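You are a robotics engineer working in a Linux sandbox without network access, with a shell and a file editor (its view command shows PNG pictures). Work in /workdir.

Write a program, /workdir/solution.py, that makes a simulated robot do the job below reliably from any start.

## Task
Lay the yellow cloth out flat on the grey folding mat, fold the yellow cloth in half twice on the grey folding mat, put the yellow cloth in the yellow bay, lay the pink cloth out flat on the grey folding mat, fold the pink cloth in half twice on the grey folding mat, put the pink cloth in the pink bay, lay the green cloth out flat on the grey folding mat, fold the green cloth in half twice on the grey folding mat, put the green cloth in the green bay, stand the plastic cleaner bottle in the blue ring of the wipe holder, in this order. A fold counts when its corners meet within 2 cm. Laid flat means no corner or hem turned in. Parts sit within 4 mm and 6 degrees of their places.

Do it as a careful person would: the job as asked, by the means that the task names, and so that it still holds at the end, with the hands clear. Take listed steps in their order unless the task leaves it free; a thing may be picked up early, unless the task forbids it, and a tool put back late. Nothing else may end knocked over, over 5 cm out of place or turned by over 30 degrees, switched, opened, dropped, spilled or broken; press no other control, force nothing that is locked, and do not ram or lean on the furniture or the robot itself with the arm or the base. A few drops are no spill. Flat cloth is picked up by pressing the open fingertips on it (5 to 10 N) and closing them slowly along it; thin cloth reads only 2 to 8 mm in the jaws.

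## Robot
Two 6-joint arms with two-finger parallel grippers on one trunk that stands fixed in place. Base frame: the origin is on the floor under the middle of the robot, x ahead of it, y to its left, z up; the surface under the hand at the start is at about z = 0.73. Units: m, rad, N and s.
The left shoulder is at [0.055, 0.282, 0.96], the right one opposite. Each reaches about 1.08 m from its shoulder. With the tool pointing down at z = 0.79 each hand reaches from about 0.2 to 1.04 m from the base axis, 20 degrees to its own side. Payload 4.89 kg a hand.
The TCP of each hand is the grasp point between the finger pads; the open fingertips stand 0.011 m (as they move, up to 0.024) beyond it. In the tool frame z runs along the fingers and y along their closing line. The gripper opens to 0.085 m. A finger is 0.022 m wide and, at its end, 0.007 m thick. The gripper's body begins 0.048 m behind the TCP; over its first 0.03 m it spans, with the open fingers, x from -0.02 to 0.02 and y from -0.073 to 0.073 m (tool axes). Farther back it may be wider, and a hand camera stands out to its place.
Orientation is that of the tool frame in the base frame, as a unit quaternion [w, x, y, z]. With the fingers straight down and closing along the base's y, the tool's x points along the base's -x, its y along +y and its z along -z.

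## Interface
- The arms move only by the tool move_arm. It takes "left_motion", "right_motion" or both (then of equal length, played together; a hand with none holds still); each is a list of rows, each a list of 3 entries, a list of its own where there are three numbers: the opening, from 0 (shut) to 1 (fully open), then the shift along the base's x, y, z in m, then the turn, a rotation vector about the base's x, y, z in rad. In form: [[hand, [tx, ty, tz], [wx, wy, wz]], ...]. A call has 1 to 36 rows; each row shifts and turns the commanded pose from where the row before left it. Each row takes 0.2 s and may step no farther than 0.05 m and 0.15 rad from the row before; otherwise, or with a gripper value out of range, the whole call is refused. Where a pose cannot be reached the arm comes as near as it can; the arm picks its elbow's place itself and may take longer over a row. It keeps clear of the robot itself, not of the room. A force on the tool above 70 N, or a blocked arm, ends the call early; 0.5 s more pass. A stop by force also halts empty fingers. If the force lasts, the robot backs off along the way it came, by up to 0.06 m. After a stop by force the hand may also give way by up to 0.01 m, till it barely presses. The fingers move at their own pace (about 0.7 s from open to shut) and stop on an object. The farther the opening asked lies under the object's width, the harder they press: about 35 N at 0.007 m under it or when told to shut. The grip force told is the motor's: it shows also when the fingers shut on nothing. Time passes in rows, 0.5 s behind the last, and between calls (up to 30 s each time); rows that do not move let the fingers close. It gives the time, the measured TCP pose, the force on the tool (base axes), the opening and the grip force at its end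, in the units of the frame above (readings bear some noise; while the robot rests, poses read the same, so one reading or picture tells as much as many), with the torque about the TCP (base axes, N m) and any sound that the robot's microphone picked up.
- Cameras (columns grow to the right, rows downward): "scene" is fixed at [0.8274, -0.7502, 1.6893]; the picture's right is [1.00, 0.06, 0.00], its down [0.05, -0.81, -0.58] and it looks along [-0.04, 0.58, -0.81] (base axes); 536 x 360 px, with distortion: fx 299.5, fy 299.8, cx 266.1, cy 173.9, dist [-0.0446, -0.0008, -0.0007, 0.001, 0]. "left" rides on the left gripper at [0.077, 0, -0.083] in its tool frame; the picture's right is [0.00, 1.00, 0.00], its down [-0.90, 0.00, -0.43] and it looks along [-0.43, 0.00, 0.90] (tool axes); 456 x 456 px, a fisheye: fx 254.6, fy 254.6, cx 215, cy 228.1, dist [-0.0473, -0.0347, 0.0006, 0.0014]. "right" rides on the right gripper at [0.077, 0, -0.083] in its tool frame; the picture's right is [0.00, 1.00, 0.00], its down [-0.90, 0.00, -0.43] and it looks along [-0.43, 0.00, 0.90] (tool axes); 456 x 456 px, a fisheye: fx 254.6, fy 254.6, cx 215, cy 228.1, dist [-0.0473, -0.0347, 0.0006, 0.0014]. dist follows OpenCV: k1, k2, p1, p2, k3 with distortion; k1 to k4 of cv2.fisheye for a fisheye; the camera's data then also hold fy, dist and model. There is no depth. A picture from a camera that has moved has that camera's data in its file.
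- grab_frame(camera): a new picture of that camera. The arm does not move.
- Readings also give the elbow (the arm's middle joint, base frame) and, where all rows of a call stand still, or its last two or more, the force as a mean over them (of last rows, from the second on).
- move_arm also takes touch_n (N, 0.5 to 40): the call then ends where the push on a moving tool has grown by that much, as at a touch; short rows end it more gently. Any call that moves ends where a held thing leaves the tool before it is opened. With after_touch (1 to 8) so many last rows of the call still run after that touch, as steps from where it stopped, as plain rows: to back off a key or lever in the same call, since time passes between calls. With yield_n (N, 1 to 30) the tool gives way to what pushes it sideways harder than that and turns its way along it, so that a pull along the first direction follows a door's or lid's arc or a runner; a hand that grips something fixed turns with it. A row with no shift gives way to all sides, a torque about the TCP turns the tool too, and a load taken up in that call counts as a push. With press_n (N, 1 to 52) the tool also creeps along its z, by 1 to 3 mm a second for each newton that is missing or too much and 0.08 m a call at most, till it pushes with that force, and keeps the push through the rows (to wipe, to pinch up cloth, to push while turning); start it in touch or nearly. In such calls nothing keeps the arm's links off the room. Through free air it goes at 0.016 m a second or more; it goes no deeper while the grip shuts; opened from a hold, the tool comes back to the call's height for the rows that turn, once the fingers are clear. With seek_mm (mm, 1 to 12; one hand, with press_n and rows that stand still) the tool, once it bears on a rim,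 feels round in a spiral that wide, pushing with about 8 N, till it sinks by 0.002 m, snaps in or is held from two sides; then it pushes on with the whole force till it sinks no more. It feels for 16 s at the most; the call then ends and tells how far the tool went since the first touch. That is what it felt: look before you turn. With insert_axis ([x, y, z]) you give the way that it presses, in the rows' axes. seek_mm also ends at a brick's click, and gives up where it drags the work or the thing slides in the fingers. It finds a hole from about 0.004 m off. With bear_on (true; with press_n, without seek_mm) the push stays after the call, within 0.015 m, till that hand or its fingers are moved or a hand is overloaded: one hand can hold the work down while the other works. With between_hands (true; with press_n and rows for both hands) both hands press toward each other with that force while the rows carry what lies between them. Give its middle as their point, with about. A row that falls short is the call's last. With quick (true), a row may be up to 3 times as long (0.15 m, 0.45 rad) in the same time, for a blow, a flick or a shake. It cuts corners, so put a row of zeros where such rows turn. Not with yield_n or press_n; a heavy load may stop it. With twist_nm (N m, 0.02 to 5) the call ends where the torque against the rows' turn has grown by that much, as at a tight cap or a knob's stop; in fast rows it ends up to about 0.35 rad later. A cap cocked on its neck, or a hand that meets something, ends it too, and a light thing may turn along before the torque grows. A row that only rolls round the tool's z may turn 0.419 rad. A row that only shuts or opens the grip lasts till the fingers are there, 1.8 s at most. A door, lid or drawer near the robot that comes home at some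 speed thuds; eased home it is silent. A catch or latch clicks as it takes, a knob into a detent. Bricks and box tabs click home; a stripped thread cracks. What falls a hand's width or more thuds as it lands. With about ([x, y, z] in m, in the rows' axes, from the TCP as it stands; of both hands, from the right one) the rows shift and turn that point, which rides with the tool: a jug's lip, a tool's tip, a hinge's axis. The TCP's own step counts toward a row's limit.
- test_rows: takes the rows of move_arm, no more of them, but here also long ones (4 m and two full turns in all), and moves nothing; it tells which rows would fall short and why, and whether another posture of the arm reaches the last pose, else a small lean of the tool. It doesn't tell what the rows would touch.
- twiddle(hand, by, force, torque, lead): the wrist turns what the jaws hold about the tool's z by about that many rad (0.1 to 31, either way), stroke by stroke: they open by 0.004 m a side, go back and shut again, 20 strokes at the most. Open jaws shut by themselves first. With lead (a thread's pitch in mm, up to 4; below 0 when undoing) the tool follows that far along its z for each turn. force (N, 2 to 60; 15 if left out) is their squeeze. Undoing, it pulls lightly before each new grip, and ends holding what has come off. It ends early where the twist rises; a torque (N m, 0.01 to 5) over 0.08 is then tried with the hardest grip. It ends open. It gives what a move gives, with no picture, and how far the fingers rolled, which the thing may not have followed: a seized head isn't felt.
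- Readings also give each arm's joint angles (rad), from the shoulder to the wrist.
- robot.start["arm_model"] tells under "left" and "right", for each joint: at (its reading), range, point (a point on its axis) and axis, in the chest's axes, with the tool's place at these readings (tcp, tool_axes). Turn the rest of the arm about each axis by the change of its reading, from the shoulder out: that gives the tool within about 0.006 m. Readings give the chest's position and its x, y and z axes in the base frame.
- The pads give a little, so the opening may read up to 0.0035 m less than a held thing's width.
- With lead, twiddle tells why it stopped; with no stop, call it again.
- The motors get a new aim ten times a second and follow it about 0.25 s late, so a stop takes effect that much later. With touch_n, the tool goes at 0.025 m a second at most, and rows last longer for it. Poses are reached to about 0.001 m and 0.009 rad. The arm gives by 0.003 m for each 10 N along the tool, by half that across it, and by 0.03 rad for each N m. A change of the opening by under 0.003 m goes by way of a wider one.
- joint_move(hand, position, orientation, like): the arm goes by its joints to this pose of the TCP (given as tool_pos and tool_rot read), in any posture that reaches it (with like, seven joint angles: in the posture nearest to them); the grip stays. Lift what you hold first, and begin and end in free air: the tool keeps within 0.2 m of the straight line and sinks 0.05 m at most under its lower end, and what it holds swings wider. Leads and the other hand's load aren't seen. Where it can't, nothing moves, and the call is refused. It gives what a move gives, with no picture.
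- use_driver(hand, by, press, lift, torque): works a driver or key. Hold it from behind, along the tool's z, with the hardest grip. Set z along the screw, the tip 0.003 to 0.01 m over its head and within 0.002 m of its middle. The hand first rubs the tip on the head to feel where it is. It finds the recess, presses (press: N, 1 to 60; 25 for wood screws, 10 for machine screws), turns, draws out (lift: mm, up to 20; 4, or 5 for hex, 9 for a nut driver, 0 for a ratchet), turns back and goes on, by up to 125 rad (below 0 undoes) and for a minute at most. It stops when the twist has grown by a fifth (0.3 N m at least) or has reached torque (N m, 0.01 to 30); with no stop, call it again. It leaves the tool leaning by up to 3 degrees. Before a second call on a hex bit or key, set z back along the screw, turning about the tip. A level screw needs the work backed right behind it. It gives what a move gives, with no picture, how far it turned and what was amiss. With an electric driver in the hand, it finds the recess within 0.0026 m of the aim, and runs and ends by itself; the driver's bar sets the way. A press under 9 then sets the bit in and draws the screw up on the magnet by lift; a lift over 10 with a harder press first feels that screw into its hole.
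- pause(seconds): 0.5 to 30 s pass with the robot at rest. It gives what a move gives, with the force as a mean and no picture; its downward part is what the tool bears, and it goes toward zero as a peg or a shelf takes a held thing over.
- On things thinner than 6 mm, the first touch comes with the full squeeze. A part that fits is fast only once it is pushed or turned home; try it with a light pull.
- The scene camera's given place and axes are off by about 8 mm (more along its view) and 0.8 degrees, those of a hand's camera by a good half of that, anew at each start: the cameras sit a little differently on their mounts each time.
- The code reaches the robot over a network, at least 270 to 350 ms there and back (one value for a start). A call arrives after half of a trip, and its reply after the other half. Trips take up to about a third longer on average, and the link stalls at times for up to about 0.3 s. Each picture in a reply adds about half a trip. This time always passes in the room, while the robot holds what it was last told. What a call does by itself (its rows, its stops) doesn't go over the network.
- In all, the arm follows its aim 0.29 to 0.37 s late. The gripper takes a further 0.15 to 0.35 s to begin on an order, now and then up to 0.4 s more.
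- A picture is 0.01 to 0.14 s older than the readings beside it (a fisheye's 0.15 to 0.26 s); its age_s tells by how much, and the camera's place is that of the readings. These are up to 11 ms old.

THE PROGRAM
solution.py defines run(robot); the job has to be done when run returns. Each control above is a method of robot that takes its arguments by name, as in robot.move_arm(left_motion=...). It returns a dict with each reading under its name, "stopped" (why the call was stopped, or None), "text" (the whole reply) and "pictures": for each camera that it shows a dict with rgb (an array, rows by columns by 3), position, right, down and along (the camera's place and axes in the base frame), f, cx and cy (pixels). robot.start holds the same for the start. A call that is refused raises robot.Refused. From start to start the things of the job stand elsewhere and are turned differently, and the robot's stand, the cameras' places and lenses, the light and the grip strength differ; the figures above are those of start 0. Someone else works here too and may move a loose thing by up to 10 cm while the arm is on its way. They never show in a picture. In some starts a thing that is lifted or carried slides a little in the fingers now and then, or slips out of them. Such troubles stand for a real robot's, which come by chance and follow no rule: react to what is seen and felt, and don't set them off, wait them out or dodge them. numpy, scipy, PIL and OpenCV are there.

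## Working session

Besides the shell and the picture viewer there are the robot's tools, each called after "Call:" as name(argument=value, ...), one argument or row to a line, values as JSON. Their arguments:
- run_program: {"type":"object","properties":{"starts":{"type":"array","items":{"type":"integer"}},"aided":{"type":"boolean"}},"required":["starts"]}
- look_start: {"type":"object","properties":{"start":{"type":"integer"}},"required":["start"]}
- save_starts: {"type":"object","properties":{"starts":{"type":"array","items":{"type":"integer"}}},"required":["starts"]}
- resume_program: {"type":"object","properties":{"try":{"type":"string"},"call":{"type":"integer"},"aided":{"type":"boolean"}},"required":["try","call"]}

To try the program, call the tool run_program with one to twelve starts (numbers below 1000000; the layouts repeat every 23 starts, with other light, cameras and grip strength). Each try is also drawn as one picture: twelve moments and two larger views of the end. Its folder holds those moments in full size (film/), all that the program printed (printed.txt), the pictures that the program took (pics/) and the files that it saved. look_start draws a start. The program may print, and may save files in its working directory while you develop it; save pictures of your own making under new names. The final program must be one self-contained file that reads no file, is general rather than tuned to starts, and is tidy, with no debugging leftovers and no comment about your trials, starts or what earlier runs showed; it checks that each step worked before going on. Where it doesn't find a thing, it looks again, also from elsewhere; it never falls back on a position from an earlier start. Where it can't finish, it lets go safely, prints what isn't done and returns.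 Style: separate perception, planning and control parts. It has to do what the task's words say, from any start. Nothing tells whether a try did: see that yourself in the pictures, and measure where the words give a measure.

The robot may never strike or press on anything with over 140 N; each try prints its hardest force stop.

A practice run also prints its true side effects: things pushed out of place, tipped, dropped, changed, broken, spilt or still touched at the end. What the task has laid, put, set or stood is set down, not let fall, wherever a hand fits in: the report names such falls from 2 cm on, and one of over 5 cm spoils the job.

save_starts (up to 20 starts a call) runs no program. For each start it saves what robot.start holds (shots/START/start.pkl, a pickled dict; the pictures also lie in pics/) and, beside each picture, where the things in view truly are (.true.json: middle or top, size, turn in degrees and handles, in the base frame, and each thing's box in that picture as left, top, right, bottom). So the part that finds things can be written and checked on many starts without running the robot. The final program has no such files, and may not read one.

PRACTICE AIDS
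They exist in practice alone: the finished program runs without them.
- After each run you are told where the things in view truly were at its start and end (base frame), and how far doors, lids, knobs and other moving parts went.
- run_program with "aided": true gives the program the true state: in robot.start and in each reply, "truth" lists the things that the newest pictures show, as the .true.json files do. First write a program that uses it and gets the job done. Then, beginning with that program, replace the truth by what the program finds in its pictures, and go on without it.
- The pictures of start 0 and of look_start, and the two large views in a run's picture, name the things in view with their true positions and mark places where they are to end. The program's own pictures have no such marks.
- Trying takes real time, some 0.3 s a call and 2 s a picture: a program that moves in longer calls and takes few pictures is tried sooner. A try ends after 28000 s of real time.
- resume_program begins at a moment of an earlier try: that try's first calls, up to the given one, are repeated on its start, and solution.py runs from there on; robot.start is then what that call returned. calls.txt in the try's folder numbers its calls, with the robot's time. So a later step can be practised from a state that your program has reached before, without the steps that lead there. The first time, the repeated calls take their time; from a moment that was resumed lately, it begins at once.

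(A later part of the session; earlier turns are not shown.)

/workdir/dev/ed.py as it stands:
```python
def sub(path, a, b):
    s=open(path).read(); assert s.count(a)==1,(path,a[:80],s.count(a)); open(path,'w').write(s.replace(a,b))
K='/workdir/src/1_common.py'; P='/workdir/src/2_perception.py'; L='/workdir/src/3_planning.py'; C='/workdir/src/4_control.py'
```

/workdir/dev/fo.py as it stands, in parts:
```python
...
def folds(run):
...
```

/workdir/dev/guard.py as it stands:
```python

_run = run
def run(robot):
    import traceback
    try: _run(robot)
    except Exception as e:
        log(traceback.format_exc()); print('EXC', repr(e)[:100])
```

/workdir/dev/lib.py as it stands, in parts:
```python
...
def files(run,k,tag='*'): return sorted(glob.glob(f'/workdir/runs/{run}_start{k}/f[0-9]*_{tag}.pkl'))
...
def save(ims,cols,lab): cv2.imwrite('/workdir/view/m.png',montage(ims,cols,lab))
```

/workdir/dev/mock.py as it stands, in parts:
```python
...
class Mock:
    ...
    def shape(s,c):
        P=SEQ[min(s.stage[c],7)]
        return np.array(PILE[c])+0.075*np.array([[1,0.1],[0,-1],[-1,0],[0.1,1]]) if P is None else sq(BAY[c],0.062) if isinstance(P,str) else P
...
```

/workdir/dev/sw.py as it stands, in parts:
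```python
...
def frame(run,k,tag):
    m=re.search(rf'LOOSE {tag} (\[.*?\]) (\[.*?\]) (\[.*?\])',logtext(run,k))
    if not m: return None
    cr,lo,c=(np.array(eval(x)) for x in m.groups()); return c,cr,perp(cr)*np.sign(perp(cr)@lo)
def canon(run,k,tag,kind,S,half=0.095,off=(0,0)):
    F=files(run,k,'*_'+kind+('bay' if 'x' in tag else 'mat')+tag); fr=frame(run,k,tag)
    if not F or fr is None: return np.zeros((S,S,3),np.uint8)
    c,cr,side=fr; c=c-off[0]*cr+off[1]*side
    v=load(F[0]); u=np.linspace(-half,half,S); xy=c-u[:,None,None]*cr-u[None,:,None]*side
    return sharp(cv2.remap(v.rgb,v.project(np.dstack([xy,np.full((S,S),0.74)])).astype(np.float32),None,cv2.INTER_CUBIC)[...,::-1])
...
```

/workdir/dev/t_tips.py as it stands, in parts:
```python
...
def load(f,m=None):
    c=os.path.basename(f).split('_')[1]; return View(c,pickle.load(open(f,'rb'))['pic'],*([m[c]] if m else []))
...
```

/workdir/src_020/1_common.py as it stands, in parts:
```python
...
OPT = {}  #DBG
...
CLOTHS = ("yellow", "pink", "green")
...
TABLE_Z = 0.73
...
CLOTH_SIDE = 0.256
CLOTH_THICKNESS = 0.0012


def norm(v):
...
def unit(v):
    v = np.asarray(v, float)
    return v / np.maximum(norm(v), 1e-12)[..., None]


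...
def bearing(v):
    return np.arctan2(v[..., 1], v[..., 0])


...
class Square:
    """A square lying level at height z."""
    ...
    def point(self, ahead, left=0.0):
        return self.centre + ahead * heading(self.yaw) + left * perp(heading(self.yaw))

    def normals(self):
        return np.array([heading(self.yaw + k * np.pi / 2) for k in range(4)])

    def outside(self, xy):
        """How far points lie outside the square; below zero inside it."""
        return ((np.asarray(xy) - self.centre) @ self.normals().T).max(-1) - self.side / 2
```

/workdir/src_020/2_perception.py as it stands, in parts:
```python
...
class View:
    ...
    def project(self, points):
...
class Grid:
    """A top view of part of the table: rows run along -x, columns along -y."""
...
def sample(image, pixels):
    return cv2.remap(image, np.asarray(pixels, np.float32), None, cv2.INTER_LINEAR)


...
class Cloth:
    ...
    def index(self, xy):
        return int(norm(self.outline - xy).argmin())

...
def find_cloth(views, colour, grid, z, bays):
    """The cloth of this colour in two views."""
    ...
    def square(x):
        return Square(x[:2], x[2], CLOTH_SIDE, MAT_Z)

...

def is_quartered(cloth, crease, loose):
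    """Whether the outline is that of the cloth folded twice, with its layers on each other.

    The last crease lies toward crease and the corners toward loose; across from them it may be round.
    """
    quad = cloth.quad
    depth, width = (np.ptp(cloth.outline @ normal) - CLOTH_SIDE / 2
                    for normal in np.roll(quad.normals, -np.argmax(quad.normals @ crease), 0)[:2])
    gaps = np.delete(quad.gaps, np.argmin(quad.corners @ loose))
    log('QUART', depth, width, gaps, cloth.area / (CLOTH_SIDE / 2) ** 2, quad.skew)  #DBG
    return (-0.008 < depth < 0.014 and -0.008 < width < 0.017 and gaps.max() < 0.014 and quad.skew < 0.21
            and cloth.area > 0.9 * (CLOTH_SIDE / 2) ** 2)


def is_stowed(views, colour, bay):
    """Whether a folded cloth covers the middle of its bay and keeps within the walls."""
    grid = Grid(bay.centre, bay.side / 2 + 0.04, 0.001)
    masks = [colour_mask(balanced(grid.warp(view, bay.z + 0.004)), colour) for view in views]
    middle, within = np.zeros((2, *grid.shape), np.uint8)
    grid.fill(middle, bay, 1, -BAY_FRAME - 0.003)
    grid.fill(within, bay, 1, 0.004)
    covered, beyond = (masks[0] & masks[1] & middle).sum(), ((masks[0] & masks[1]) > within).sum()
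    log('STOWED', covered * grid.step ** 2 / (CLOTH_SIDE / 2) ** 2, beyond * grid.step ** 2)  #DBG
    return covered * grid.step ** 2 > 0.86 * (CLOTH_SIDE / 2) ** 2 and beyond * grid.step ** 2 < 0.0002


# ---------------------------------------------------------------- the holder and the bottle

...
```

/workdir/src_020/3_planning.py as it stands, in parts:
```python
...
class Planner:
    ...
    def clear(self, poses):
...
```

View /workdir/view/m.png

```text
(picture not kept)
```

```bash
cd /workdir && sed -n 1,255p src/2_perception.py
```

```text
# ======================================================================================
# Perception
# ======================================================================================

# Hue, its tolerance (degrees) and the least saturation of each colour.
COLOURS = {"yellow": (47, 17, 0.38), "pink": (338, 24, 0.2), "green": (138, 35, 0.24),
           "blue": (212, 22, 0.4), "orange": (14, 14, 0.55)}


class View:
    """One picture with its camera model; mount is the camera's shift and turn in its own axes."""

    def __init__(self, camera, picture, mount=np.zeros(6)):
        self.camera = camera
        self.rgb = np.asarray(picture["rgb"])
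        self.fisheye = picture.get("model") == "fisheye"
        self.focal = np.array([picture["f"], picture.get("fy", picture["f"])])
        self.centre = np.array([picture["cx"], picture["cy"]])
        self.dist = np.array(picture.get("dist", np.zeros(5)), float)
        self.given_place = np.array(picture["position"], float)
        self.given_axes = Rotation.from_matrix([picture["right"], picture["down"], picture["along"]]).as_matrix()
        self.correct(mount)

    def correct(self, mount):
        self.place = self.given_place + mount[:3] @ self.given_axes
        self.axes = Rotation.from_rotvec(mount[3:]).as_matrix().T @ self.given_axes

    def project(self, points):
        x, y, z = np.moveaxis((np.asarray(points, float) - self.place) @ self.axes.T, -1, 0)
        k = self.dist
        if self.fisheye:
            r = np.maximum(np.hypot(x, y), 1e-9)
            angle = np.arctan2(r, z)
            t = np.minimum(angle, 1.25) ** 2
            scale = angle * (1 + t * (k[0] + t * (k[1] + t * (k[2] + t * k[3])))) / r
            u, v = x * scale, y * scale
        else:
            x, y = x / np.maximum(z, 1e-3), y / np.maximum(z, 1e-3)
            t = np.minimum(x * x + y * y, 2.5)
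            scale = 1 + t * (k[0] + t * (k[1] + t * k[4]))
            u = x * scale + 2 * k[2] * x * y + k[3] * (t + 2 * x * x)
            v = y * scale + k[2] * (t + 2 * y * y) + 2 * k[3] * x * y
        return np.stack([u, v], -1) * self.focal + self.centre

    def rays(self, pixels):
        pixels = np.asarray(pixels, float).reshape(-1, 1, 2)
        matrix = np.array([[self.focal[0], 0, self.centre[0]], [0, self.focal[1], self.centre[1]], [0, 0, 1]])
        undistort = cv2.fisheye.undistortPoints if self.fisheye else cv2.undistortPoints
        flat = undistort(pixels, matrix, self.dist)[:, 0]
        return unit(np.c_[flat, np.ones(len(flat))] @ self.axes)

    def on_plane(self, pixels, z):
        rays = self.rays(pixels)
        return (self.place + rays * ((z - self.place[2]) / rays[:, 2])[:, None])[:, :2]


class Grid:
    """A top view of part of the table: rows run along -x, columns along -y."""

    def __init__(self, centre, half, step):
        half = np.broadcast_to(half, 2)
        self.step = step
        self.corner = np.asarray(centre[:2], float) + half
        self.shape = tuple(int(round(2 * h / step)) for h in half)

    def xy(self, pixels):
        return self.corner - np.asarray(pixels, float)[..., ::-1] * self.step

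    def pixels(self, xy):
        return ((self.corner - np.asarray(xy, float)) / self.step)[..., ::-1]

    def warp(self, view, z, cell=8):
        """The picture as it would look from above if all that it shows lay at height z."""
        rows, cols = (n // cell + 3 for n in self.shape)
        xy = self.xy(np.moveaxis(np.indices((rows, cols))[::-1], 0, -1) * cell - (cell + 1) / 2)
        coarse = view.project(np.dstack([xy, np.full((rows, cols), z)])).astype(np.float32)
        fine = cv2.resize(coarse, None, fx=cell, fy=cell)[cell:cell + self.shape[0], cell:cell + self.shape[1]]
        return cv2.remap(view.rgb, np.ascontiguousarray(fine), None, cv2.INTER_LINEAR).astype(np.float32)

    def fill(self, mask, square, value, margin=0.0):
        reach = square.side / 2 + margin
        corners = [square.point(a * reach, b * reach) for a, b in ((1, 1), (1, -1), (-1, -1), (-1, 1))]
        cv2.fillPoly(mask, [np.round(self.pixels(corners)).astype(np.int32)], value)


def sample(image, pixels):
    return cv2.remap(image, np.asarray(pixels, np.float32), None, cv2.INTER_LINEAR)


def balanced(image):
    """The picture with the colour cast of its greys taken out, scaled to 0..1."""
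    few = image[::5, ::5].reshape(-1, 3).astype(np.float32)
    grey = few[(few.min(1) > 40) & (few.max(1) < 245) & (np.ptp(few, axis=1) < 0.2 * few.max(1))]
    gain = 1 / np.median(grey / grey.mean(1, keepdims=True), axis=0) if len(grey) > 50 else np.ones(3)
    return (image * (gain / 255).astype(np.float32)).astype(np.float32)


def colour_mask(image, colour):
    """Where a balanced picture has this colour; a blurred border is cut halfway."""
    hue, tolerance, saturation = COLOURS[colour]
    h, s, v = cv2.split(cv2.cvtColor(cv2.GaussianBlur(image, (0, 0), 0.8), cv2.COLOR_RGB2HSV))
    loose = (np.abs(wrap(h - hue, 360)) < tolerance) & (v > 0.07)
    core = loose & (s > saturation)
    if core.sum() < 20:
        return core.astype(np.uint8)
    chroma = s * v
    mask = loose & ((chroma > 0.5 * np.median(chroma[core])) | (s > 0.8 * np.median(s[core])))
    return mask.astype(np.uint8) & cv2.dilate(core.astype(np.uint8), np.ones((5, 5)))


def blobs(mask):
    """The outer contours of a mask, the largest first."""
    return sorted(cv2.findContours(mask, cv2.RETR_EXTERNAL, cv2.CHAIN_APPROX_NONE)[0],
                  key=cv2.contourArea, reverse=True)


def area_of(polygon):
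    return cross(polygon, np.roll(polygon, -1, 0)).sum() / 2


def outline_of(mask, grid):
    """The border of the largest blob: smoothed, counterclockwise, a point each millimetre."""
    found = blobs(mask)
    if not found or cv2.contourArea(found[0]) * grid.step ** 2 < 0.002:
        return None
    points = grid.xy(found[0][:, 0])
    points = sum(w * np.roll(points, k, 0) for k, w in zip(range(-2, 3), (1, 2, 3, 2, 1))) / 9
    points = points if area_of(points) > 0 else points[::-1]
    closed = np.vstack([points, points[:1]])
    run = np.r_[0, np.cumsum(norm(np.diff(closed, axis=0)))]
    even = np.linspace(0, run[-1], int(run[-1] / 0.001), endpoint=False)
    points = np.c_[np.interp(even, run, closed[:, 0]), np.interp(even, run, closed[:, 1])]
    along = unit(np.roll(points, -2, 0) - np.roll(points, 2, 0))
    return points + 0.5 * grid.step * np.c_[along[:, 1], -along[:, 0]]


def fit_line(points):
    """A point on the line through the points, and its direction from the first toward the last."""
    x, y, px, py = cv2.fitLine((points * 1000).astype(np.float32), cv2.DIST_HUBER, 1.0, 0.01, 0.01).ravel()
    direction = np.array([x, y], float)
    return np.array([px, py], float) / 1000, direction * (1 if direction @ (points[-1] - points[0]) > 0 else -1)


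def meet(line, other):
    (p, d), (q, e) = line, other
    return p + d * cross(q - p, e) / (cross(d, e) or 1e-9)


def triangulate(places, rays):
    """The point nearest to all the rays, and its greatest distance from one of them."""
    across = [np.eye(3) - np.outer(ray, ray) for ray in rays]
    point = np.linalg.lstsq(sum(across), sum(m @ p for m, p in zip(across, places)), rcond=None)[0]
    return point, max(norm(m @ (point - p)) for m, p in zip(across, places))


# ---------------------------------------------------------------- the mat and the cameras

def find_mat(view):
    """The large plain light square on the table, roughly."""
    grid = Grid(TABLE_MIDDLE, TABLE_HALF, 0.003)
    top = cv2.GaussianBlur(grid.warp(view, TABLE_Z), (0, 0), 0.8)
    grey = top.mean(2)
    plain = np.ptp(top, axis=2) < 0.22 * grey
    best, best_fill = None, 0.85
    for level in range(70, 220, 15):
        mask = cv2.morphologyEx((plain & (grey > level)).astype(np.uint8), cv2.MORPH_OPEN, np.ones((9, 9)))
        for contour in blobs(mask):
            box = grid.xy(cv2.boxPoints(cv2.minAreaRect(contour)))
            sides = norm(box[1:3] - box[:2])
            fill = cv2.contourArea(contour) * grid.step ** 2 / max(sides.max(), 1e-3) ** 2
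            if 1.05 * CLOTH_SIDE < sides.min() and sides.max() < 1.8 * CLOTH_SIDE and fill > best_fill:
                best = Square(box.mean(0), wrap(bearing(box[1] - box[0]), np.pi / 2), sides.mean(), MAT_Z)
                best_fill = fill
    return best


def mat_edge_pixels(view, mat, span):
    """Pixels where the light mat meets the dark table, and the number of the side that each lies on."""
    grey = view.rgb.astype(np.float32).mean(2)
    chroma = np.ptp(view.rgb, axis=2).astype(np.float32)
    across = np.arange(-span, span, 0.0005)
    pixels, sides = [], []
    for side, normal in enumerate(mat.normals()):
        feet = mat.centre + mat.side * (normal / 2 + np.outer(np.linspace(-0.46, 0.46, 24), perp(normal)))
        xy = feet[:, None] + across[:, None] * normal
        scan = view.project(np.dstack([xy, np.full(xy.shape[:2], mat.z)]))
        level, tint = sample(grey, scan), sample(chroma, scan)
        drop = -cv2.Sobel(cv2.GaussianBlur(level, (13, 1), 2.0), cv2.CV_32F, 1, 0, ksize=1)
        for i, j in enumerate(drop.argmax(1)):
            if not 9 <= j < len(across) - 9:
                continue
            inner, outer = level[i, j - 9], level[i, j + 9]
            if 0.25 * inner < outer < 0.75 * inner and tint[i, j - 9:j + 9].max() < 0.22 * inner:
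                before, peak, after = drop[i, j - 1:j + 2]
                shift = 0.5 * (before - after) / min(before - 2 * peak + after, -1e-6)
                pixels.append(scan[i, j] + shift * (scan[i, j + 1] - scan[i, j]))
                sides.append(side)
    return np.reshape(pixels, (-1, 2)), np.array(sides, int)


def calibrate(views, mat):
    """Fits the mat (at its known height) and the hand cameras' mounts to the mat's edges in the views."""
    guess = np.r_[mat.centre, mat.yaw, mat.side, np.zeros(12)]
    doubt = np.r_[np.ones(4), ([0.004] * 3 + [0.007] * 3) * 2]

    def apply(x):
        mounts = {"left": x[4:10], "right": x[10:]}
        for view in views:
            view.correct(mounts[view.camera])
        return Square(x[:2], x[2], x[3], mat.z), mounts

    def misfit(x, edges):
        square = apply(x)[0]
        parts = [(x - guess) / doubt]
        for view, (pixels, sides) in zip(views, edges):
            if len(sides):
                out = ((view.on_plane(pixels, mat.z) - square.centre) * square.normals()[sides]).sum(1)
                parts.append((out - square.side / 2) / 0.001)
        return np.concatenate(parts)

    x = guess
    for span in (0.024, 0.009):
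        square = apply(x)[0]
        edges = [mat_edge_pixels(view, square, span) for view in views]
        x = least_squares(misfit, x, args=(edges,), loss="cauchy", f_scale=100 * span, x_scale=0.003, max_nfev=15).x
    return apply(x)


def find_brink(views, mat):
    """How far the table reaches in front of the mat's middle: there its tint gives way to the floor's."""
    out = mat.side / 2 + np.arange(0.006, 0.12, 0.001)
    xy = np.array([[mat.point(-ahead, left) for ahead in out] for left in np.linspace(-0.4, 0.4, 30) * mat.side])
    change = np.zeros(len(out) - 8)
    for view in views:
        colour = sample(view.rgb.astype(np.float32), view.project(np.dstack([xy, np.full(xy.shape[:2], TABLE_Z)])))
        seen, warmth = colour.min(2) > 15, np.log((colour[..., 0] + 1) / (colour[..., 2] + 1))
        change += np.median(np.where(seen[:, 8:] & seen[:, :-8], warmth[:, 8:] - warmth[:, :-8], 0), axis=0)
    return out[4 + np.convolve(np.abs(change), np.ones(7), "same").argmax()]


# ---------------------------------------------------------------- cloth

@dataclass
class Tip:
    """A point where a cloth's outline turns sharply outward."""
    xy: np.ndarray
    legs: np.ndarray        # the directions in which the outline leaves it
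    angle: float            # between the legs
    straight: float         # how far both legs run straight
    height: float = 0.0     # above the surface

    @property
    def outward(self):
        return -unit(self.legs.sum(0))
```

```bash
cd /workdir && cat > /tmp/e1.py <<'EOF'
exec(open('/workdir/dev/ed.py').read())
s=open(P).read()
a=s.index('def is_quartered('); b=s.index('# ---------------------------------------------------------------- the holder and the bottle')
new='''def relief(view, xy):
    """How steeply the brightness of a close view changes at these points of a folded cloth."""
    level = cv2.GaussianBlur(np.log(view.rgb.sum(2, dtype=np.float32) + 10), (0, 0), 1.3)
    return sample(np.hypot(*np.gradient(level)), view.project(np.dstack([xy, np.full(xy.shape[:2], STACK_Z)])))


def is_smooth(view, square):
    """Whether the middle of a folded cloth is free of the long edges of a layer that has fallen back."""
    span = np.arange(-0.036, 0.036, 0.001)
    steep = relief(view, square.point(span[:, None, None], span[:, None])) > 0.05
    log('SMOOTH', steep.mean())  #DBG
    return steep.mean() < 0.045


def top_layer_end(view, cloth, fold):
    """How far toward the end the corner of a folded cloth's top layer reaches.

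    The layer's edge is the path of steepest relief across the cloth; where none stands out, it is the outline.
    """
    across, back = np.arange(0.11, 0.003, -0.001), np.arange(0, 0.05, 0.001)
    hem = np.percentile(cloth.outline @ fold.hem, 88)
    reach = (cloth.outline @ fold.end).max() - back
    xy = (hem - across[:, None, None]) * fold.hem + reach[:, None] * fold.end
    border = (cloth.outline * 1000).astype(np.float32)
    inside = np.array([[cv2.pointPolygonTest(border, point, True) > 2.5 for point in row] for row in (1000 * xy).tolist()])
    total = np.zeros(len(back))
    for gain in np.sqrt(np.where(inside, relief(view, xy), 0.035)):
        total = gain + np.maximum(total, np.maximum(np.r_[total[1:], 0], np.r_[0, total[:-1]]) - 0.02)
    OPT['dp'] = xy, inside  #DBG
    return min(reach[total.argmax()], reach[inside[-8:].any(0).argmax()] + 0.0025)


def is_quartered(view, cloth, fold):
    """Whether the cloth lies folded twice, with its four corners together."""
    quad = cloth.quad
    depth, width = (np.ptp(cloth.outline @ way) - CLOTH_SIDE / 2 for way in (fold.end, fold.hem))
    beside = cloth.outline[(cloth.outline - fold.corner) @ fold.hem > -0.018]
    log('QUART', depth, width, quad.gaps, cloth.area / (CLOTH_SIDE / 2) ** 2, quad.skew)  #DBG
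    if not (-0.012 < depth < 0.016 and -0.008 < width < 0.017 and cloth.area > 0.88 * (CLOTH_SIDE / 2) ** 2 and len(beside)):
        return False
    ends = [fold.corner @ fold.end, (beside @ fold.end).max(), top_layer_end(view, cloth, fold)]
    log('ENDS', np.round(1000 * (np.array(ends) - ends[0]), 1))  #DBG
    return is_smooth(view, Square(quad.centre - 0.006 * fold.end, bearing(fold.end), CLOTH_SIDE / 2, STACK_Z)) and np.ptp(ends) < 0.018


'''
old_stowed=s[s.index('def is_stowed('):b]
open(P,'w').write(s[:a]+new+old_stowed+s[b:])
sub(K,'''CLOTH_THICKNESS = 0.0012
''','''CLOTH_THICKNESS = 0.0012
STACK_Z = TABLE_Z + 0.01    # the top of a folded cloth
''')
sub(K,'''    def outside(self, xy):
        """How far points lie outside the square; below zero inside it."""
        return ((np.asarray(xy) - self.centre) @ self.normals().T).max(-1) - self.side / 2
''','''    def outside(self, xy):
        """How far points lie outside the square; below zero inside it."""
        return ((np.asarray(xy) - self.centre) @ self.normals().T).max(-1) - self.side / 2


@dataclass
class Fold:
    """How a folded cloth lies."""
    hem: np.ndarray                 # the direction away from its first crease
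    end: np.ndarray = None          # the direction away from its second crease
    corner: np.ndarray = None       # where its two bottom corners lie

    @property
    def loose(self):
        """The direction in which the cloth's own corners lie."""
        return self.hem if self.end is None else unit(self.hem + self.end)
''')
EOF
python3 /tmp/e1.py; cat > dev/tl.py <<'EOF'
import sys; A2=sys.argv; sys.argv=['x']
exec(open('/workdir/dev/fo.py').read().split("if __name__=='__main__':\n    run=ARG")[0])
LOG=[]
def log(*a): LOG.append(a)
def cloth_at(run,k,tag):
    F=[f for f in files(run,k,'*_'+tag) if 'scene' not in f][:2]; col={c[0]:c for c in CLOTHS}[tag[0]]
    return find_cloth([load(f) for f in F],col,Grid(np.array([0.8,-0.055]),0.25,0.001),0.733,dict(zip(CLOTHS,HOLD)))
run=A2[1]; R=list(folds(run)); ims=[];lab=[]; lo,hi=(int(A2[2]),int(A2[3])) if len(A2)>3 else (0,99)
for i,r in list(enumerate(R))[lo:hi]:
    k=r['k']; F=files(run,k,'*_lmat'+r['nxt'])
    if not F: continue
    pre,c=cloth_at(run,k,r['tag']),cloth_at(run,k,r['nxt']); cc,cr,side=frame(run,k,r['nxt']); end=-cr
    corner=pre.quad.corners[np.argmax(pre.quad.corners@(end+side))]
    fold=Fold(side,end,corner); v=load(F[0]); LOG.clear(); t=time.time(); ok=is_quartered(v,c,fold); t=time.time()-t
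    D={a[0]:a[1:] for a in LOG}; print(i,k,r['tag'],r['mode'],ok,'ends',D.get('ENDS'),'smooth',np.round(D.get('SMOOTH',0),3),np.round(D['QUART'][:2],3),'%.2fs'%t)
    S=320; half=0.085; im=canon(run,k,r['nxt'],'l',S,half); px=lambda p:(int(round(S/2-(p-cc)@side/half*S/2)),int(round(S/2+(p-cc)@end/half*S/2)))
    if 'ENDS' in D:
        for e,col in zip(D['ENDS'][0],((255,0,0),(0,255,255),(255,255,255))):
            p=corner+e/1000*end; cv2.line(im,px(p+0.012*side),px(p+0.002*side),col,1)
    ims.append(im); lab.append('%d %s %s %s %s'%(i,k,r['tag'],'ok' if ok else 'NO',' '.join('%s%s'%(a[0],b) for a,b in r['mode'].items() if a not in('peek','folds'))))
save(ims,6,lab)
EOF
python3 dev/tl.py 020
```

```text
0 107 p9 {'peek': True, 'folds': 1, 'bite': 0.04, 'arc': 0.46} False ends (array([ 0. ,  8.7, -9.3]),) smooth [0.] [0.008 0.002] 0.02s
1 107 g18 {'peek': True, 'folds': 1, 'bite': 0.028, 'arc': 0.36} True ends (array([ 0. , -1.2, -9.7]),) smooth [0.] [0.001 0.003] 0.02s
2 108 p6 {'peek': True, 'folds': 1, 'bite': 0.028, 'arc': 0.36} True ends (array([  0. ,  -6.5, -13.4]),) smooth [0.] [-0.004  0.001] 0.02s
3 108 g20 {'peek': True, 'folds': 1, 'bite': 0.028, 'arc': 0.46} False ends (array([ 0. ,  0.1, -0.9]),) smooth [0.064] [0.002 0.   ] 0.02s
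4 109 g24 {'peek': True, 'folds': 1, 'bite': 0.04, 'arc': 0.36} True ends (array([  0. ,   1.7, -13.6]),) smooth [0.024] [0.007 0.001] 0.02s
5 110 y7 {'peek': True, 'folds': 1, 'bite': 0.028, 'arc': 0.46} False ends (array([  0. ,   9.2, -27.5]),) smooth [0.051] [0.004 0.002] 0.02s
6 110 p17 {'peek': True, 'folds': 1, 'bite': 0.04, 'arc': 0.46} False ends (array([  0. ,   6.1, -15.1]),) smooth [0.] [0.01  0.009] 0.02s
7 111 y12 {'peek': True, 'folds': 1, 'bite': 0.028, 'arc': 0.36} True ends (array([  0. ,  -2.6, -12.4]),) smooth [0.005] [ 0.001 -0.   ] 0.02s
8 113 p10 {'peek': True, 'folds': 1, 'bite': 0.04, 'arc': 0.36} False ends (array([  0. ,   5.9, -25.9]),) smooth [0.016] [0.01  0.002] 0.02s
9 114 y5 {'peek': True, 'folds': 1, 'bite': 0.028, 'arc': 0.36} True ends (array([  0. ,  -6.5, -12.7]),) smooth [0.002] [-0.  0.] 0.02s
10 114 p12 {'peek': True, 'folds': 1, 'bite': 0.028, 'arc': 0.46} False ends (array([  0. ,  -6.2, -10.2]),) smooth [0.064] [-0.008  0.002] 0.02s
11 114 p21 {'peek': True, 'folds': 1, 'bite': 0.04, 'arc': 0.46} False ends (array([  0. ,  10.5, -22.5]),) smooth [0.] [0.006 0.001] 0.02s
12 115 p5 {'peek': True, 'folds': 1, 'bite': 0.04, 'arc': 0.46} True ends (array([  0. ,  -3.2, -12.2]),) smooth [0.013] [0.003 0.006] 0.02s
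14 116 p6 {'peek': True, 'folds': 1, 'bite': 0.04, 'arc': 0.46} True ends (array([ 0. ,  1.3, -4.7]),) smooth [0.] [0.003 0.004] 0.02s
15 116 g16 {'peek': True, 'folds': 1, 'bite': 0.04, 'arc': 0.36} True ends (array([  0. ,  -4.5, -15.5]),) smooth [0.007] [-0.006  0.001] 0.02s
16 117 p14 {'peek': True, 'folds': 1, 'bite': 0.04, 'arc': 0.36} False ends (array([  0. ,  -2.9, -25.3]),) smooth [0.] [-0.006  0.001] 0.02s
17 118 y8 {'peek': True, 'folds': 1, 'bite': 0.028, 'arc': 0.46} False ends (array([ 0. , 13.1, -6.8]),) smooth [0.] [0.01  0.001] 0.02s
18 118 y18 {'peek': True, 'folds': 1, 'bite': 0.04, 'arc': 0.46} True ends (array([  0. ,   0.1, -15.6]),) smooth [0.] [0.006 0.004] 0.02s
```

View /workdir/view/m.png

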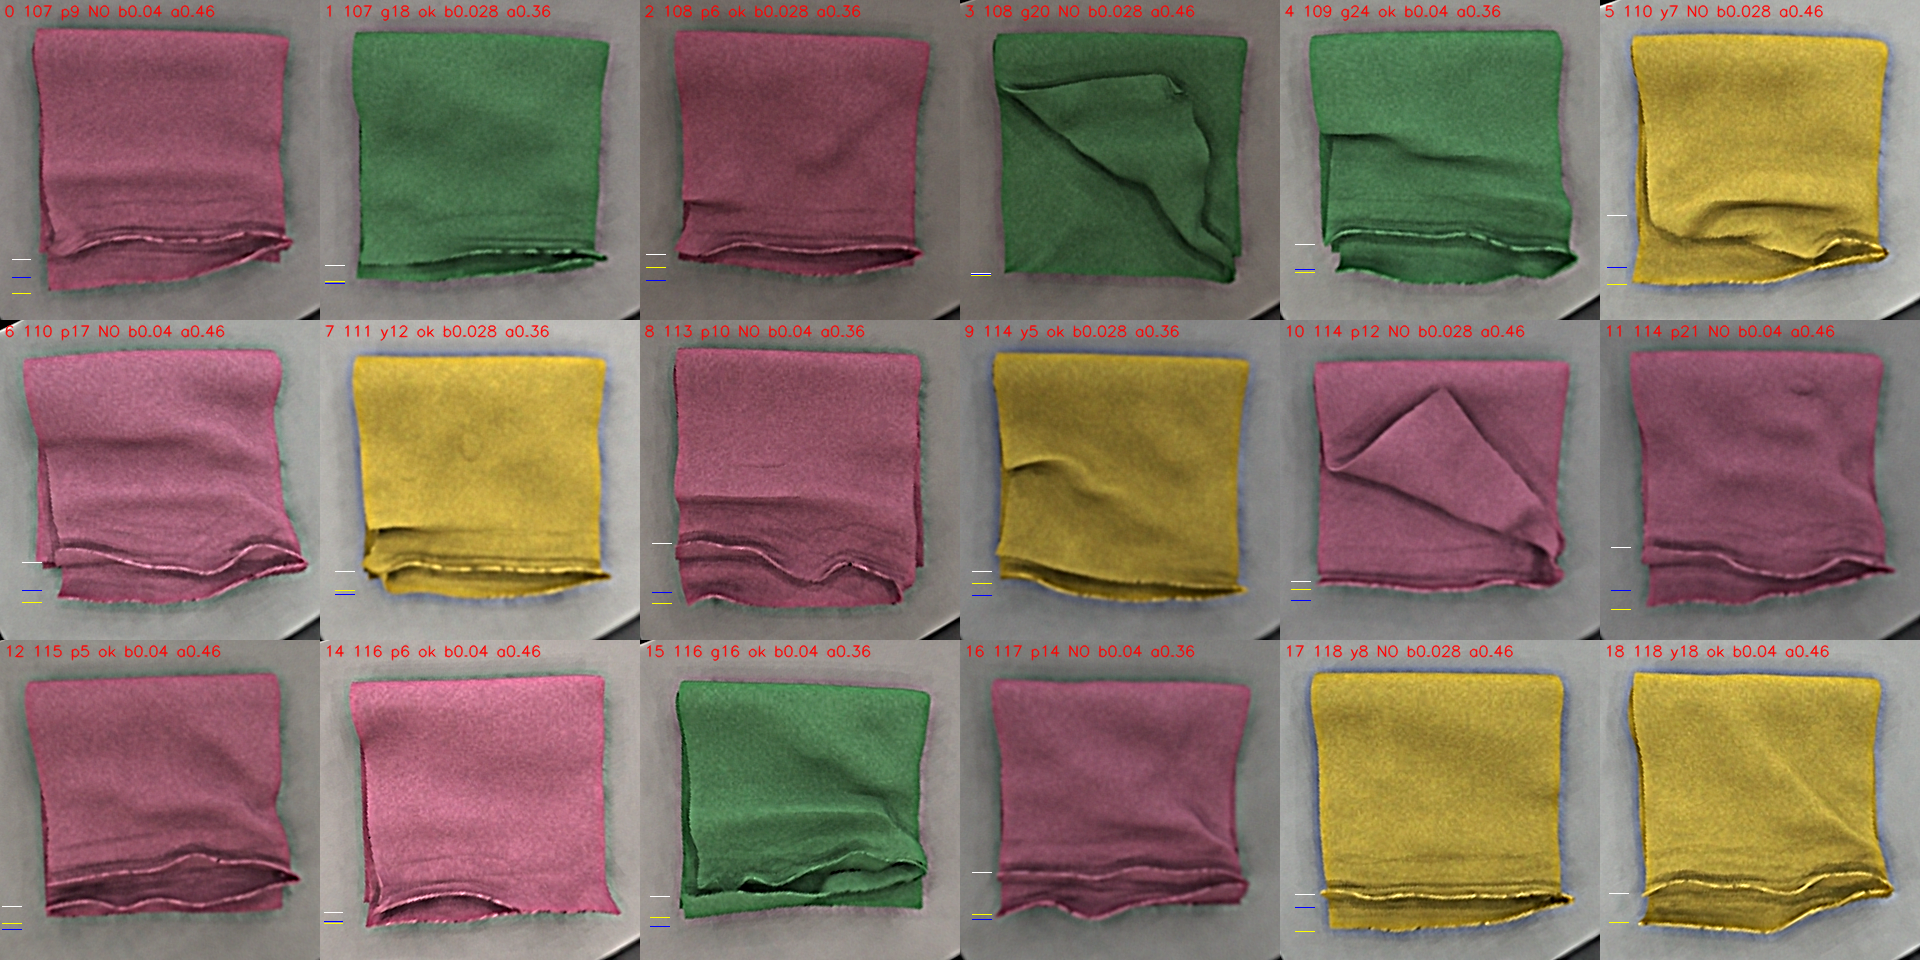

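```bash
cd /workdir && cat dev/mock.py && cat dev/build.py && grep -n "bottle" -i runs/01[23]_start*/log.txt | grep -i "setback\|left the" | head; grep -c "" /dev/null; grep -n "SETBACK" runs/01[236]_start*/log.txt | sed 's/.*SETBACK//' | cut -c1-70 | sort | uniq -c | sort -rn
```

```text
"""Kinematic stand-in for the robot: checks row limits and reach, draws a flat world. For smoke tests only."""
import sys, os, pickle, json, runpy, tempfile, shutil
import numpy as np, cv2
from scipy.spatial.transform import Rotation as R
B=runpy.run_path('/workdir/dev/base.py')
class Refused(Exception): pass
COL={'pink':(190,100,130),'green':(60,140,80),'yellow':(190,160,40)}
sq=lambda c,h:np.array(c)+np.array(h)*np.array([[1,1],[1,-1],[-1,-1],[-1,1]])
BAY={'yellow':[0.903,-0.335],'pink':[0.725,-0.335],'green':[0.725,-0.513]}
PILE={'yellow':[0.74,0.22],'pink':[0.97,0.2],'green':[0.814,0.395]}
KITE=np.array([[0.745,-0.2],[0.82,0.06],[0.75,0.14],[0.68,0.07]])
def rot(P,a):
    c=P.mean(0); return c+(P-c)@np.array([[np.cos(a),np.sin(a)],[-np.sin(a),np.cos(a)]])
SEQ=[None,KITE,np.array([[0.88,-0.18],[0.85,0.06],[0.72,0.12],[0.63,-0.1]]),sq([0.687,-0.055],[0.098,0.128]),sq([0.785,-0.055],0.128),rot(sq([0.79,-0.055],[0.065,0.128]),1.02),rot(sq([0.8445,-0.0885],0.065),1.02),"bay"]
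class Mock:
    Refused=Refused
    def __init__(s,k=0):
        s.start=pickle.load(open(f'/workdir/shots/{k}/start.pkl','rb'))
        T={t['name']:t for t in json.load(open(f'/workdir/shots/{k}/pics/000_scene.true.json'))['things']}
        s.bottle=np.array([*T['plastic cleaner bottle']['centre'][:2],0.73]); s.inhand=None
        s.p={h:np.array(s.start[h+'_tool_pos']) for h in B['HANDS']}
        s.R={h:R.from_quat(np.roll(s.start[h+'_tool_rot'],-1)) for h in B['HANDS']}
        s.g={h:1 for h in B['HANDS']}; s.t=0; s.stage={c:0 for c in COL}; s.held=None
        s.G=B['Grid']([0.9,0],np.array([0.5,0.8]),0.001); s.draw()
    def shape(s,c):
        P=SEQ[min(s.stage[c],7)]
        return np.array(PILE[c])+0.075*np.array([[1,0.1],[0,-1],[-1,0],[0.1,1]]) if P is None else sq(BAY[c],0.062) if isinstance(P,str) else P
    def cur(s): return next((c for c in ('yellow','pink','green') if s.stage[c]<7),'green')
    def draw(s):
        w=np.full(s.G.shape+(3,),85,np.uint8)
        def poly(P,c): cv2.fillPoly(w,[np.round(s.G.px(np.array(P))).astype(np.int32)],c)
        poly(sq([0.291,0],[0.3,0.8]),(110,105,95)); poly(sq([0.795,-0.055],0.165),(175,175,172)); poly(sq([0.814,-0.424],0.184),(200,200,200))
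        for c,p in BAY.items(): poly(sq(p,0.083),COL[c]); poly(sq(p,0.068),(200,200,200))
        for c in COL: poly(s.shape(c),COL[c])
        s.w=w
    def reply(s,stopped=None,**kw):
        r=dict(stopped=stopped,text='',time_s=round(s.t,1),pictures={})
        for h in s.p:
            r[h+'_tool_pos']=s.p[h].tolist(); r[h+'_tool_rot']=np.roll(s.R[h].as_quat(),1).tolist()
            r[h+'_ft_force']=r[h+'_mean force']=[0,0,6.0 if 'press_n' in kw else 0]; r[h+'_moment']=[0,0,0]
            r[h+'_finger_gap']=max(s.g[h]*0.085,0.049 if s.inhand is not None and h=='right' else 0.0038); r[h+'_finger_force']=30*(s.g[h]==0)
        return r
    def move_arm(s,left_motion=None,right_motion=None,**kw):
        M={h:m for h,m in (('left',left_motion),('right',right_motion)) if m is not None}
        assert len({len(m) for m in M.values()})==1
        json.dumps([M,kw]); n=len(next(iter(M.values()))); assert 1<=n<=36
        worst={h:1 for h in M}; near=1; stopped=None
        for i in range(n):
            for h,m in M.items():
                g,d,w=m[i]; assert 0<=g<=1 and np.linalg.norm(d)<=0.05 and np.linalg.norm(w)<=0.15,(m[i])
                if 'touch_n' in kw and len(M)==2: d=np.array(d)*0.2; stopped='as much as was asked'
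                s.p[h]=s.p[h]+d; s.R[h]=R.from_rotvec(w)*s.R[h]
                if s.inhand is not None and h=='right':
                    s.bottle=s.p[h]+s.inhand
                    if s.bottle[2]<0.735 and 'touch_n' in kw: s.p[h][2]+=0.735-s.bottle[2]; s.bottle[2]=0.735; stopped='as much as was asked'
                    if g>0.6: s.inhand=None
                elif h=='right' and g<0.55<s.g[h] and np.linalg.norm(s.p[h][:2]-s.bottle[:2])<0.02: s.inhand=s.bottle-s.p[h]
                elif g==0 and s.g[h]>0: s.held=s.cur()
                elif g>0 and s.g[h]==0 and s.held: s.stage[s.held]+=(s.stage[s.held]!=6 or s.p[h][1]<-0.23); s.held=None; s.draw()
                s.g[h]=g; worst[h]=min(worst[h],B['reach_margin'](h,s.p[h],s.R[h]))
            near=min(near,np.linalg.norm(s.p['left']-s.p['right']))
        s.t+=0.2*n+1.2
        if 'press_n' in kw and len(M)==2 and all(np.linalg.norm(np.sum([r[1] for r in m],0))>0.07 for m in M.values()):
            c=s.cur(); s.stage[c]+=1; s.draw()
        for h in M:
            if worst[h]<0.001: print('t',round(s.t,1),'REACH',h,round(worst[h],3),s.p[h].round(3))
        if near<0.14: print('t',round(s.t,1),'NEAR',near)
        return s.reply(stopped,**kw)
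    def pause(s,seconds): s.t+=seconds; return s.reply()
    def grab_frame(s,camera):
        pic=dict(s.start['pictures'][camera]); s.t+=0.5
        if camera!='scene':
            T=s.R[camera]; pic['position']=s.p[camera]+T.apply([0.077,0,-0.083]); pic['right']=T.apply([0,1,0]); pic['down']=T.apply([-0.903,0,-0.4296]); pic['along']=T.apply([-0.4296,0,0.903])
        v=B['View'](pic); H,W=pic['rgb'].shape[:2]
        m=s.G.px(v.on_plane(np.indices((H,W))[::-1].reshape(2,-1).T,0.733)).reshape(H,W,2).astype(np.float32)
        im=cv2.remap(s.w,m,None,cv2.INTER_LINEAR)
        def cyl(c,r,z0,z1,col):
            P=np.array([[c[0]+r*np.cos(a),c[1]+r*np.sin(a),z] for a in np.arange(0,6.3,0.2) for z in (z0,z1)])
            if (B['unit'](P[0]-v.place)@v.axes[2])>0.4: cv2.fillPoly(im,[cv2.convexHull(np.round(v.project(P)*8).astype(np.int32))],col,shift=3)
        cyl([0.903,-0.513],0.035,0.735,0.77,(25,85,150)); b=s.bottle; cyl(b,0.025,b[2],b[2]+0.1,(200,200,200)); cyl(b,0.0125,b[2]+0.11,b[2]+0.132,(200,50,15))
        pic['rgb']=im
        return dict(pictures={camera:pic},stopped=None,text='')
if __name__=='__main__':
    d='/tmp/mock'; shutil.rmtree(d,ignore_errors=True); os.makedirs(d); os.chdir(d)
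    m=Mock(int(sys.argv[1]))
    runpy.run_path('/workdir/solution.py')['run'](m); print('t',round(m.t),m.stage,m.bottle.round(3))
    if os.path.exists('log.txt'):
        L=open('log.txt').read()
        if 'Traceback' in L: print(L[L.index('Traceback'):])
        print(''.join(l for l in L.splitlines(True) if 'SETBACK' in l),end='')
"""python3 dev/build.py [experiment.py | final] -> solution.py"""
import sys, glob, re
src = ''.join(open(f).read() for f in sorted(glob.glob('/workdir/src/[1-9]_*.py')))
arg = sys.argv[1] if len(sys.argv) > 1 else ''
if arg == 'final':
    src = ''.join(l for l in src.splitlines(True) if not l.rstrip().endswith('#DBG'))
    src = src.replace('#FINAL', '')
    assert 'OPT' not in src and 'log(' not in src.replace('np.log(', '')
else:
    src += (open(arg).read() if arg else '') + open('/workdir/dev/guard.py').read()
open('/workdir/solution.py', 'w').write(src); print(len(src.splitlines()), 'lines')
0
     15  the fingers did not get hold of the cloth
      9  the cloth slipped out
      7  stopped in row 8 (right hand): the held thing left the tool; the comm
      4  the fingers shut on nothing
      4  stopped in row 9 (right hand): the held thing left the tool; the comm
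      4  stopped in row 9 (left hand): the held thing left the tool; the comma
      4  stopped in row 4 (right hand): the held thing left the tool; the comm
      4  stopped in row 3 (right hand): the held thing left the tool; the comm
      3  the cloth might slide off the table
      3  stopped in row 8 (left hand): the held thing left the tool; the comma
      3  stopped in row 6 (left hand): the held thing left the tool; the comma
      3  stopped in row 4 (left hand): the held thing left the tool; the comma
      3  stopped in row 14 (right hand): the held thing left the tool; the com
      3  stopped in row 11 (left hand): the held thing left the tool; the comm
      2  stopped in row 5 (right hand): the held thing left the tool; the comm
      2  stopped in row 5 (left hand): the held thing left the tool; the comma
      2  stopped in row 4 (right hand): the force on the tool passed its limit
      2  stopped in row 2 (right hand): the held thing left the tool; the comm
      2  stopped in row 13 (left hand): the held thing left the tool; the comm
      2  stopped in row 12 (right hand): the held thing left the tool; the com
      2  stopped in row 12 (left hand): the held thing left the tool; the comm
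      2  stopped in row 11 (right hand): the held thing left the tool; the com
      2  stopped in row 1 (left hand): the held thing left the tool; the comma
      1  stopped in row 8 (right hand): the force on the tool passed its limit
      1  stopped in row 7 (right hand): the held thing left the tool; the comm
      1  stopped in row 3 (left hand): the held thing left the tool; the comma
      1  stopped in row 20 (right hand): the held thing left the tool; the com
      1  stopped in row 2 (left hand): the held thing left the tool; the comma
      1  stopped in row 19 (right hand): the held thing left the tool; the com
      1  stopped in row 18 (left hand): the held thing left the tool; the comm
      1  stopped in row 17 (right hand): the held thing left the tool; the com
      1  stopped in row 17 (right hand): the force on the tool passed its limi
      1  stopped in row 17 (left hand): the held thing left the tool; the comm
      1  stopped in row 16 (left hand): the held thing left the tool; the comm
      1  stopped in row 15 (left hand): the held thing left the tool; the comm
      1  stopped in row 14 (left hand): the force on the tool passed its limit
      1  stopped in row 13 (right hand): the force on the tool passed its limi
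      1  stopped in row 12 (right hand): the force on the tool passed its limi
      1  stopped in row 10 (right hand): the held thing left the tool; the com
      1  stopped in row 10 (left hand): the held thing left the tool; the comm
      1  stopped in row 1 (right hand): the held thing left the tool; the comm
```

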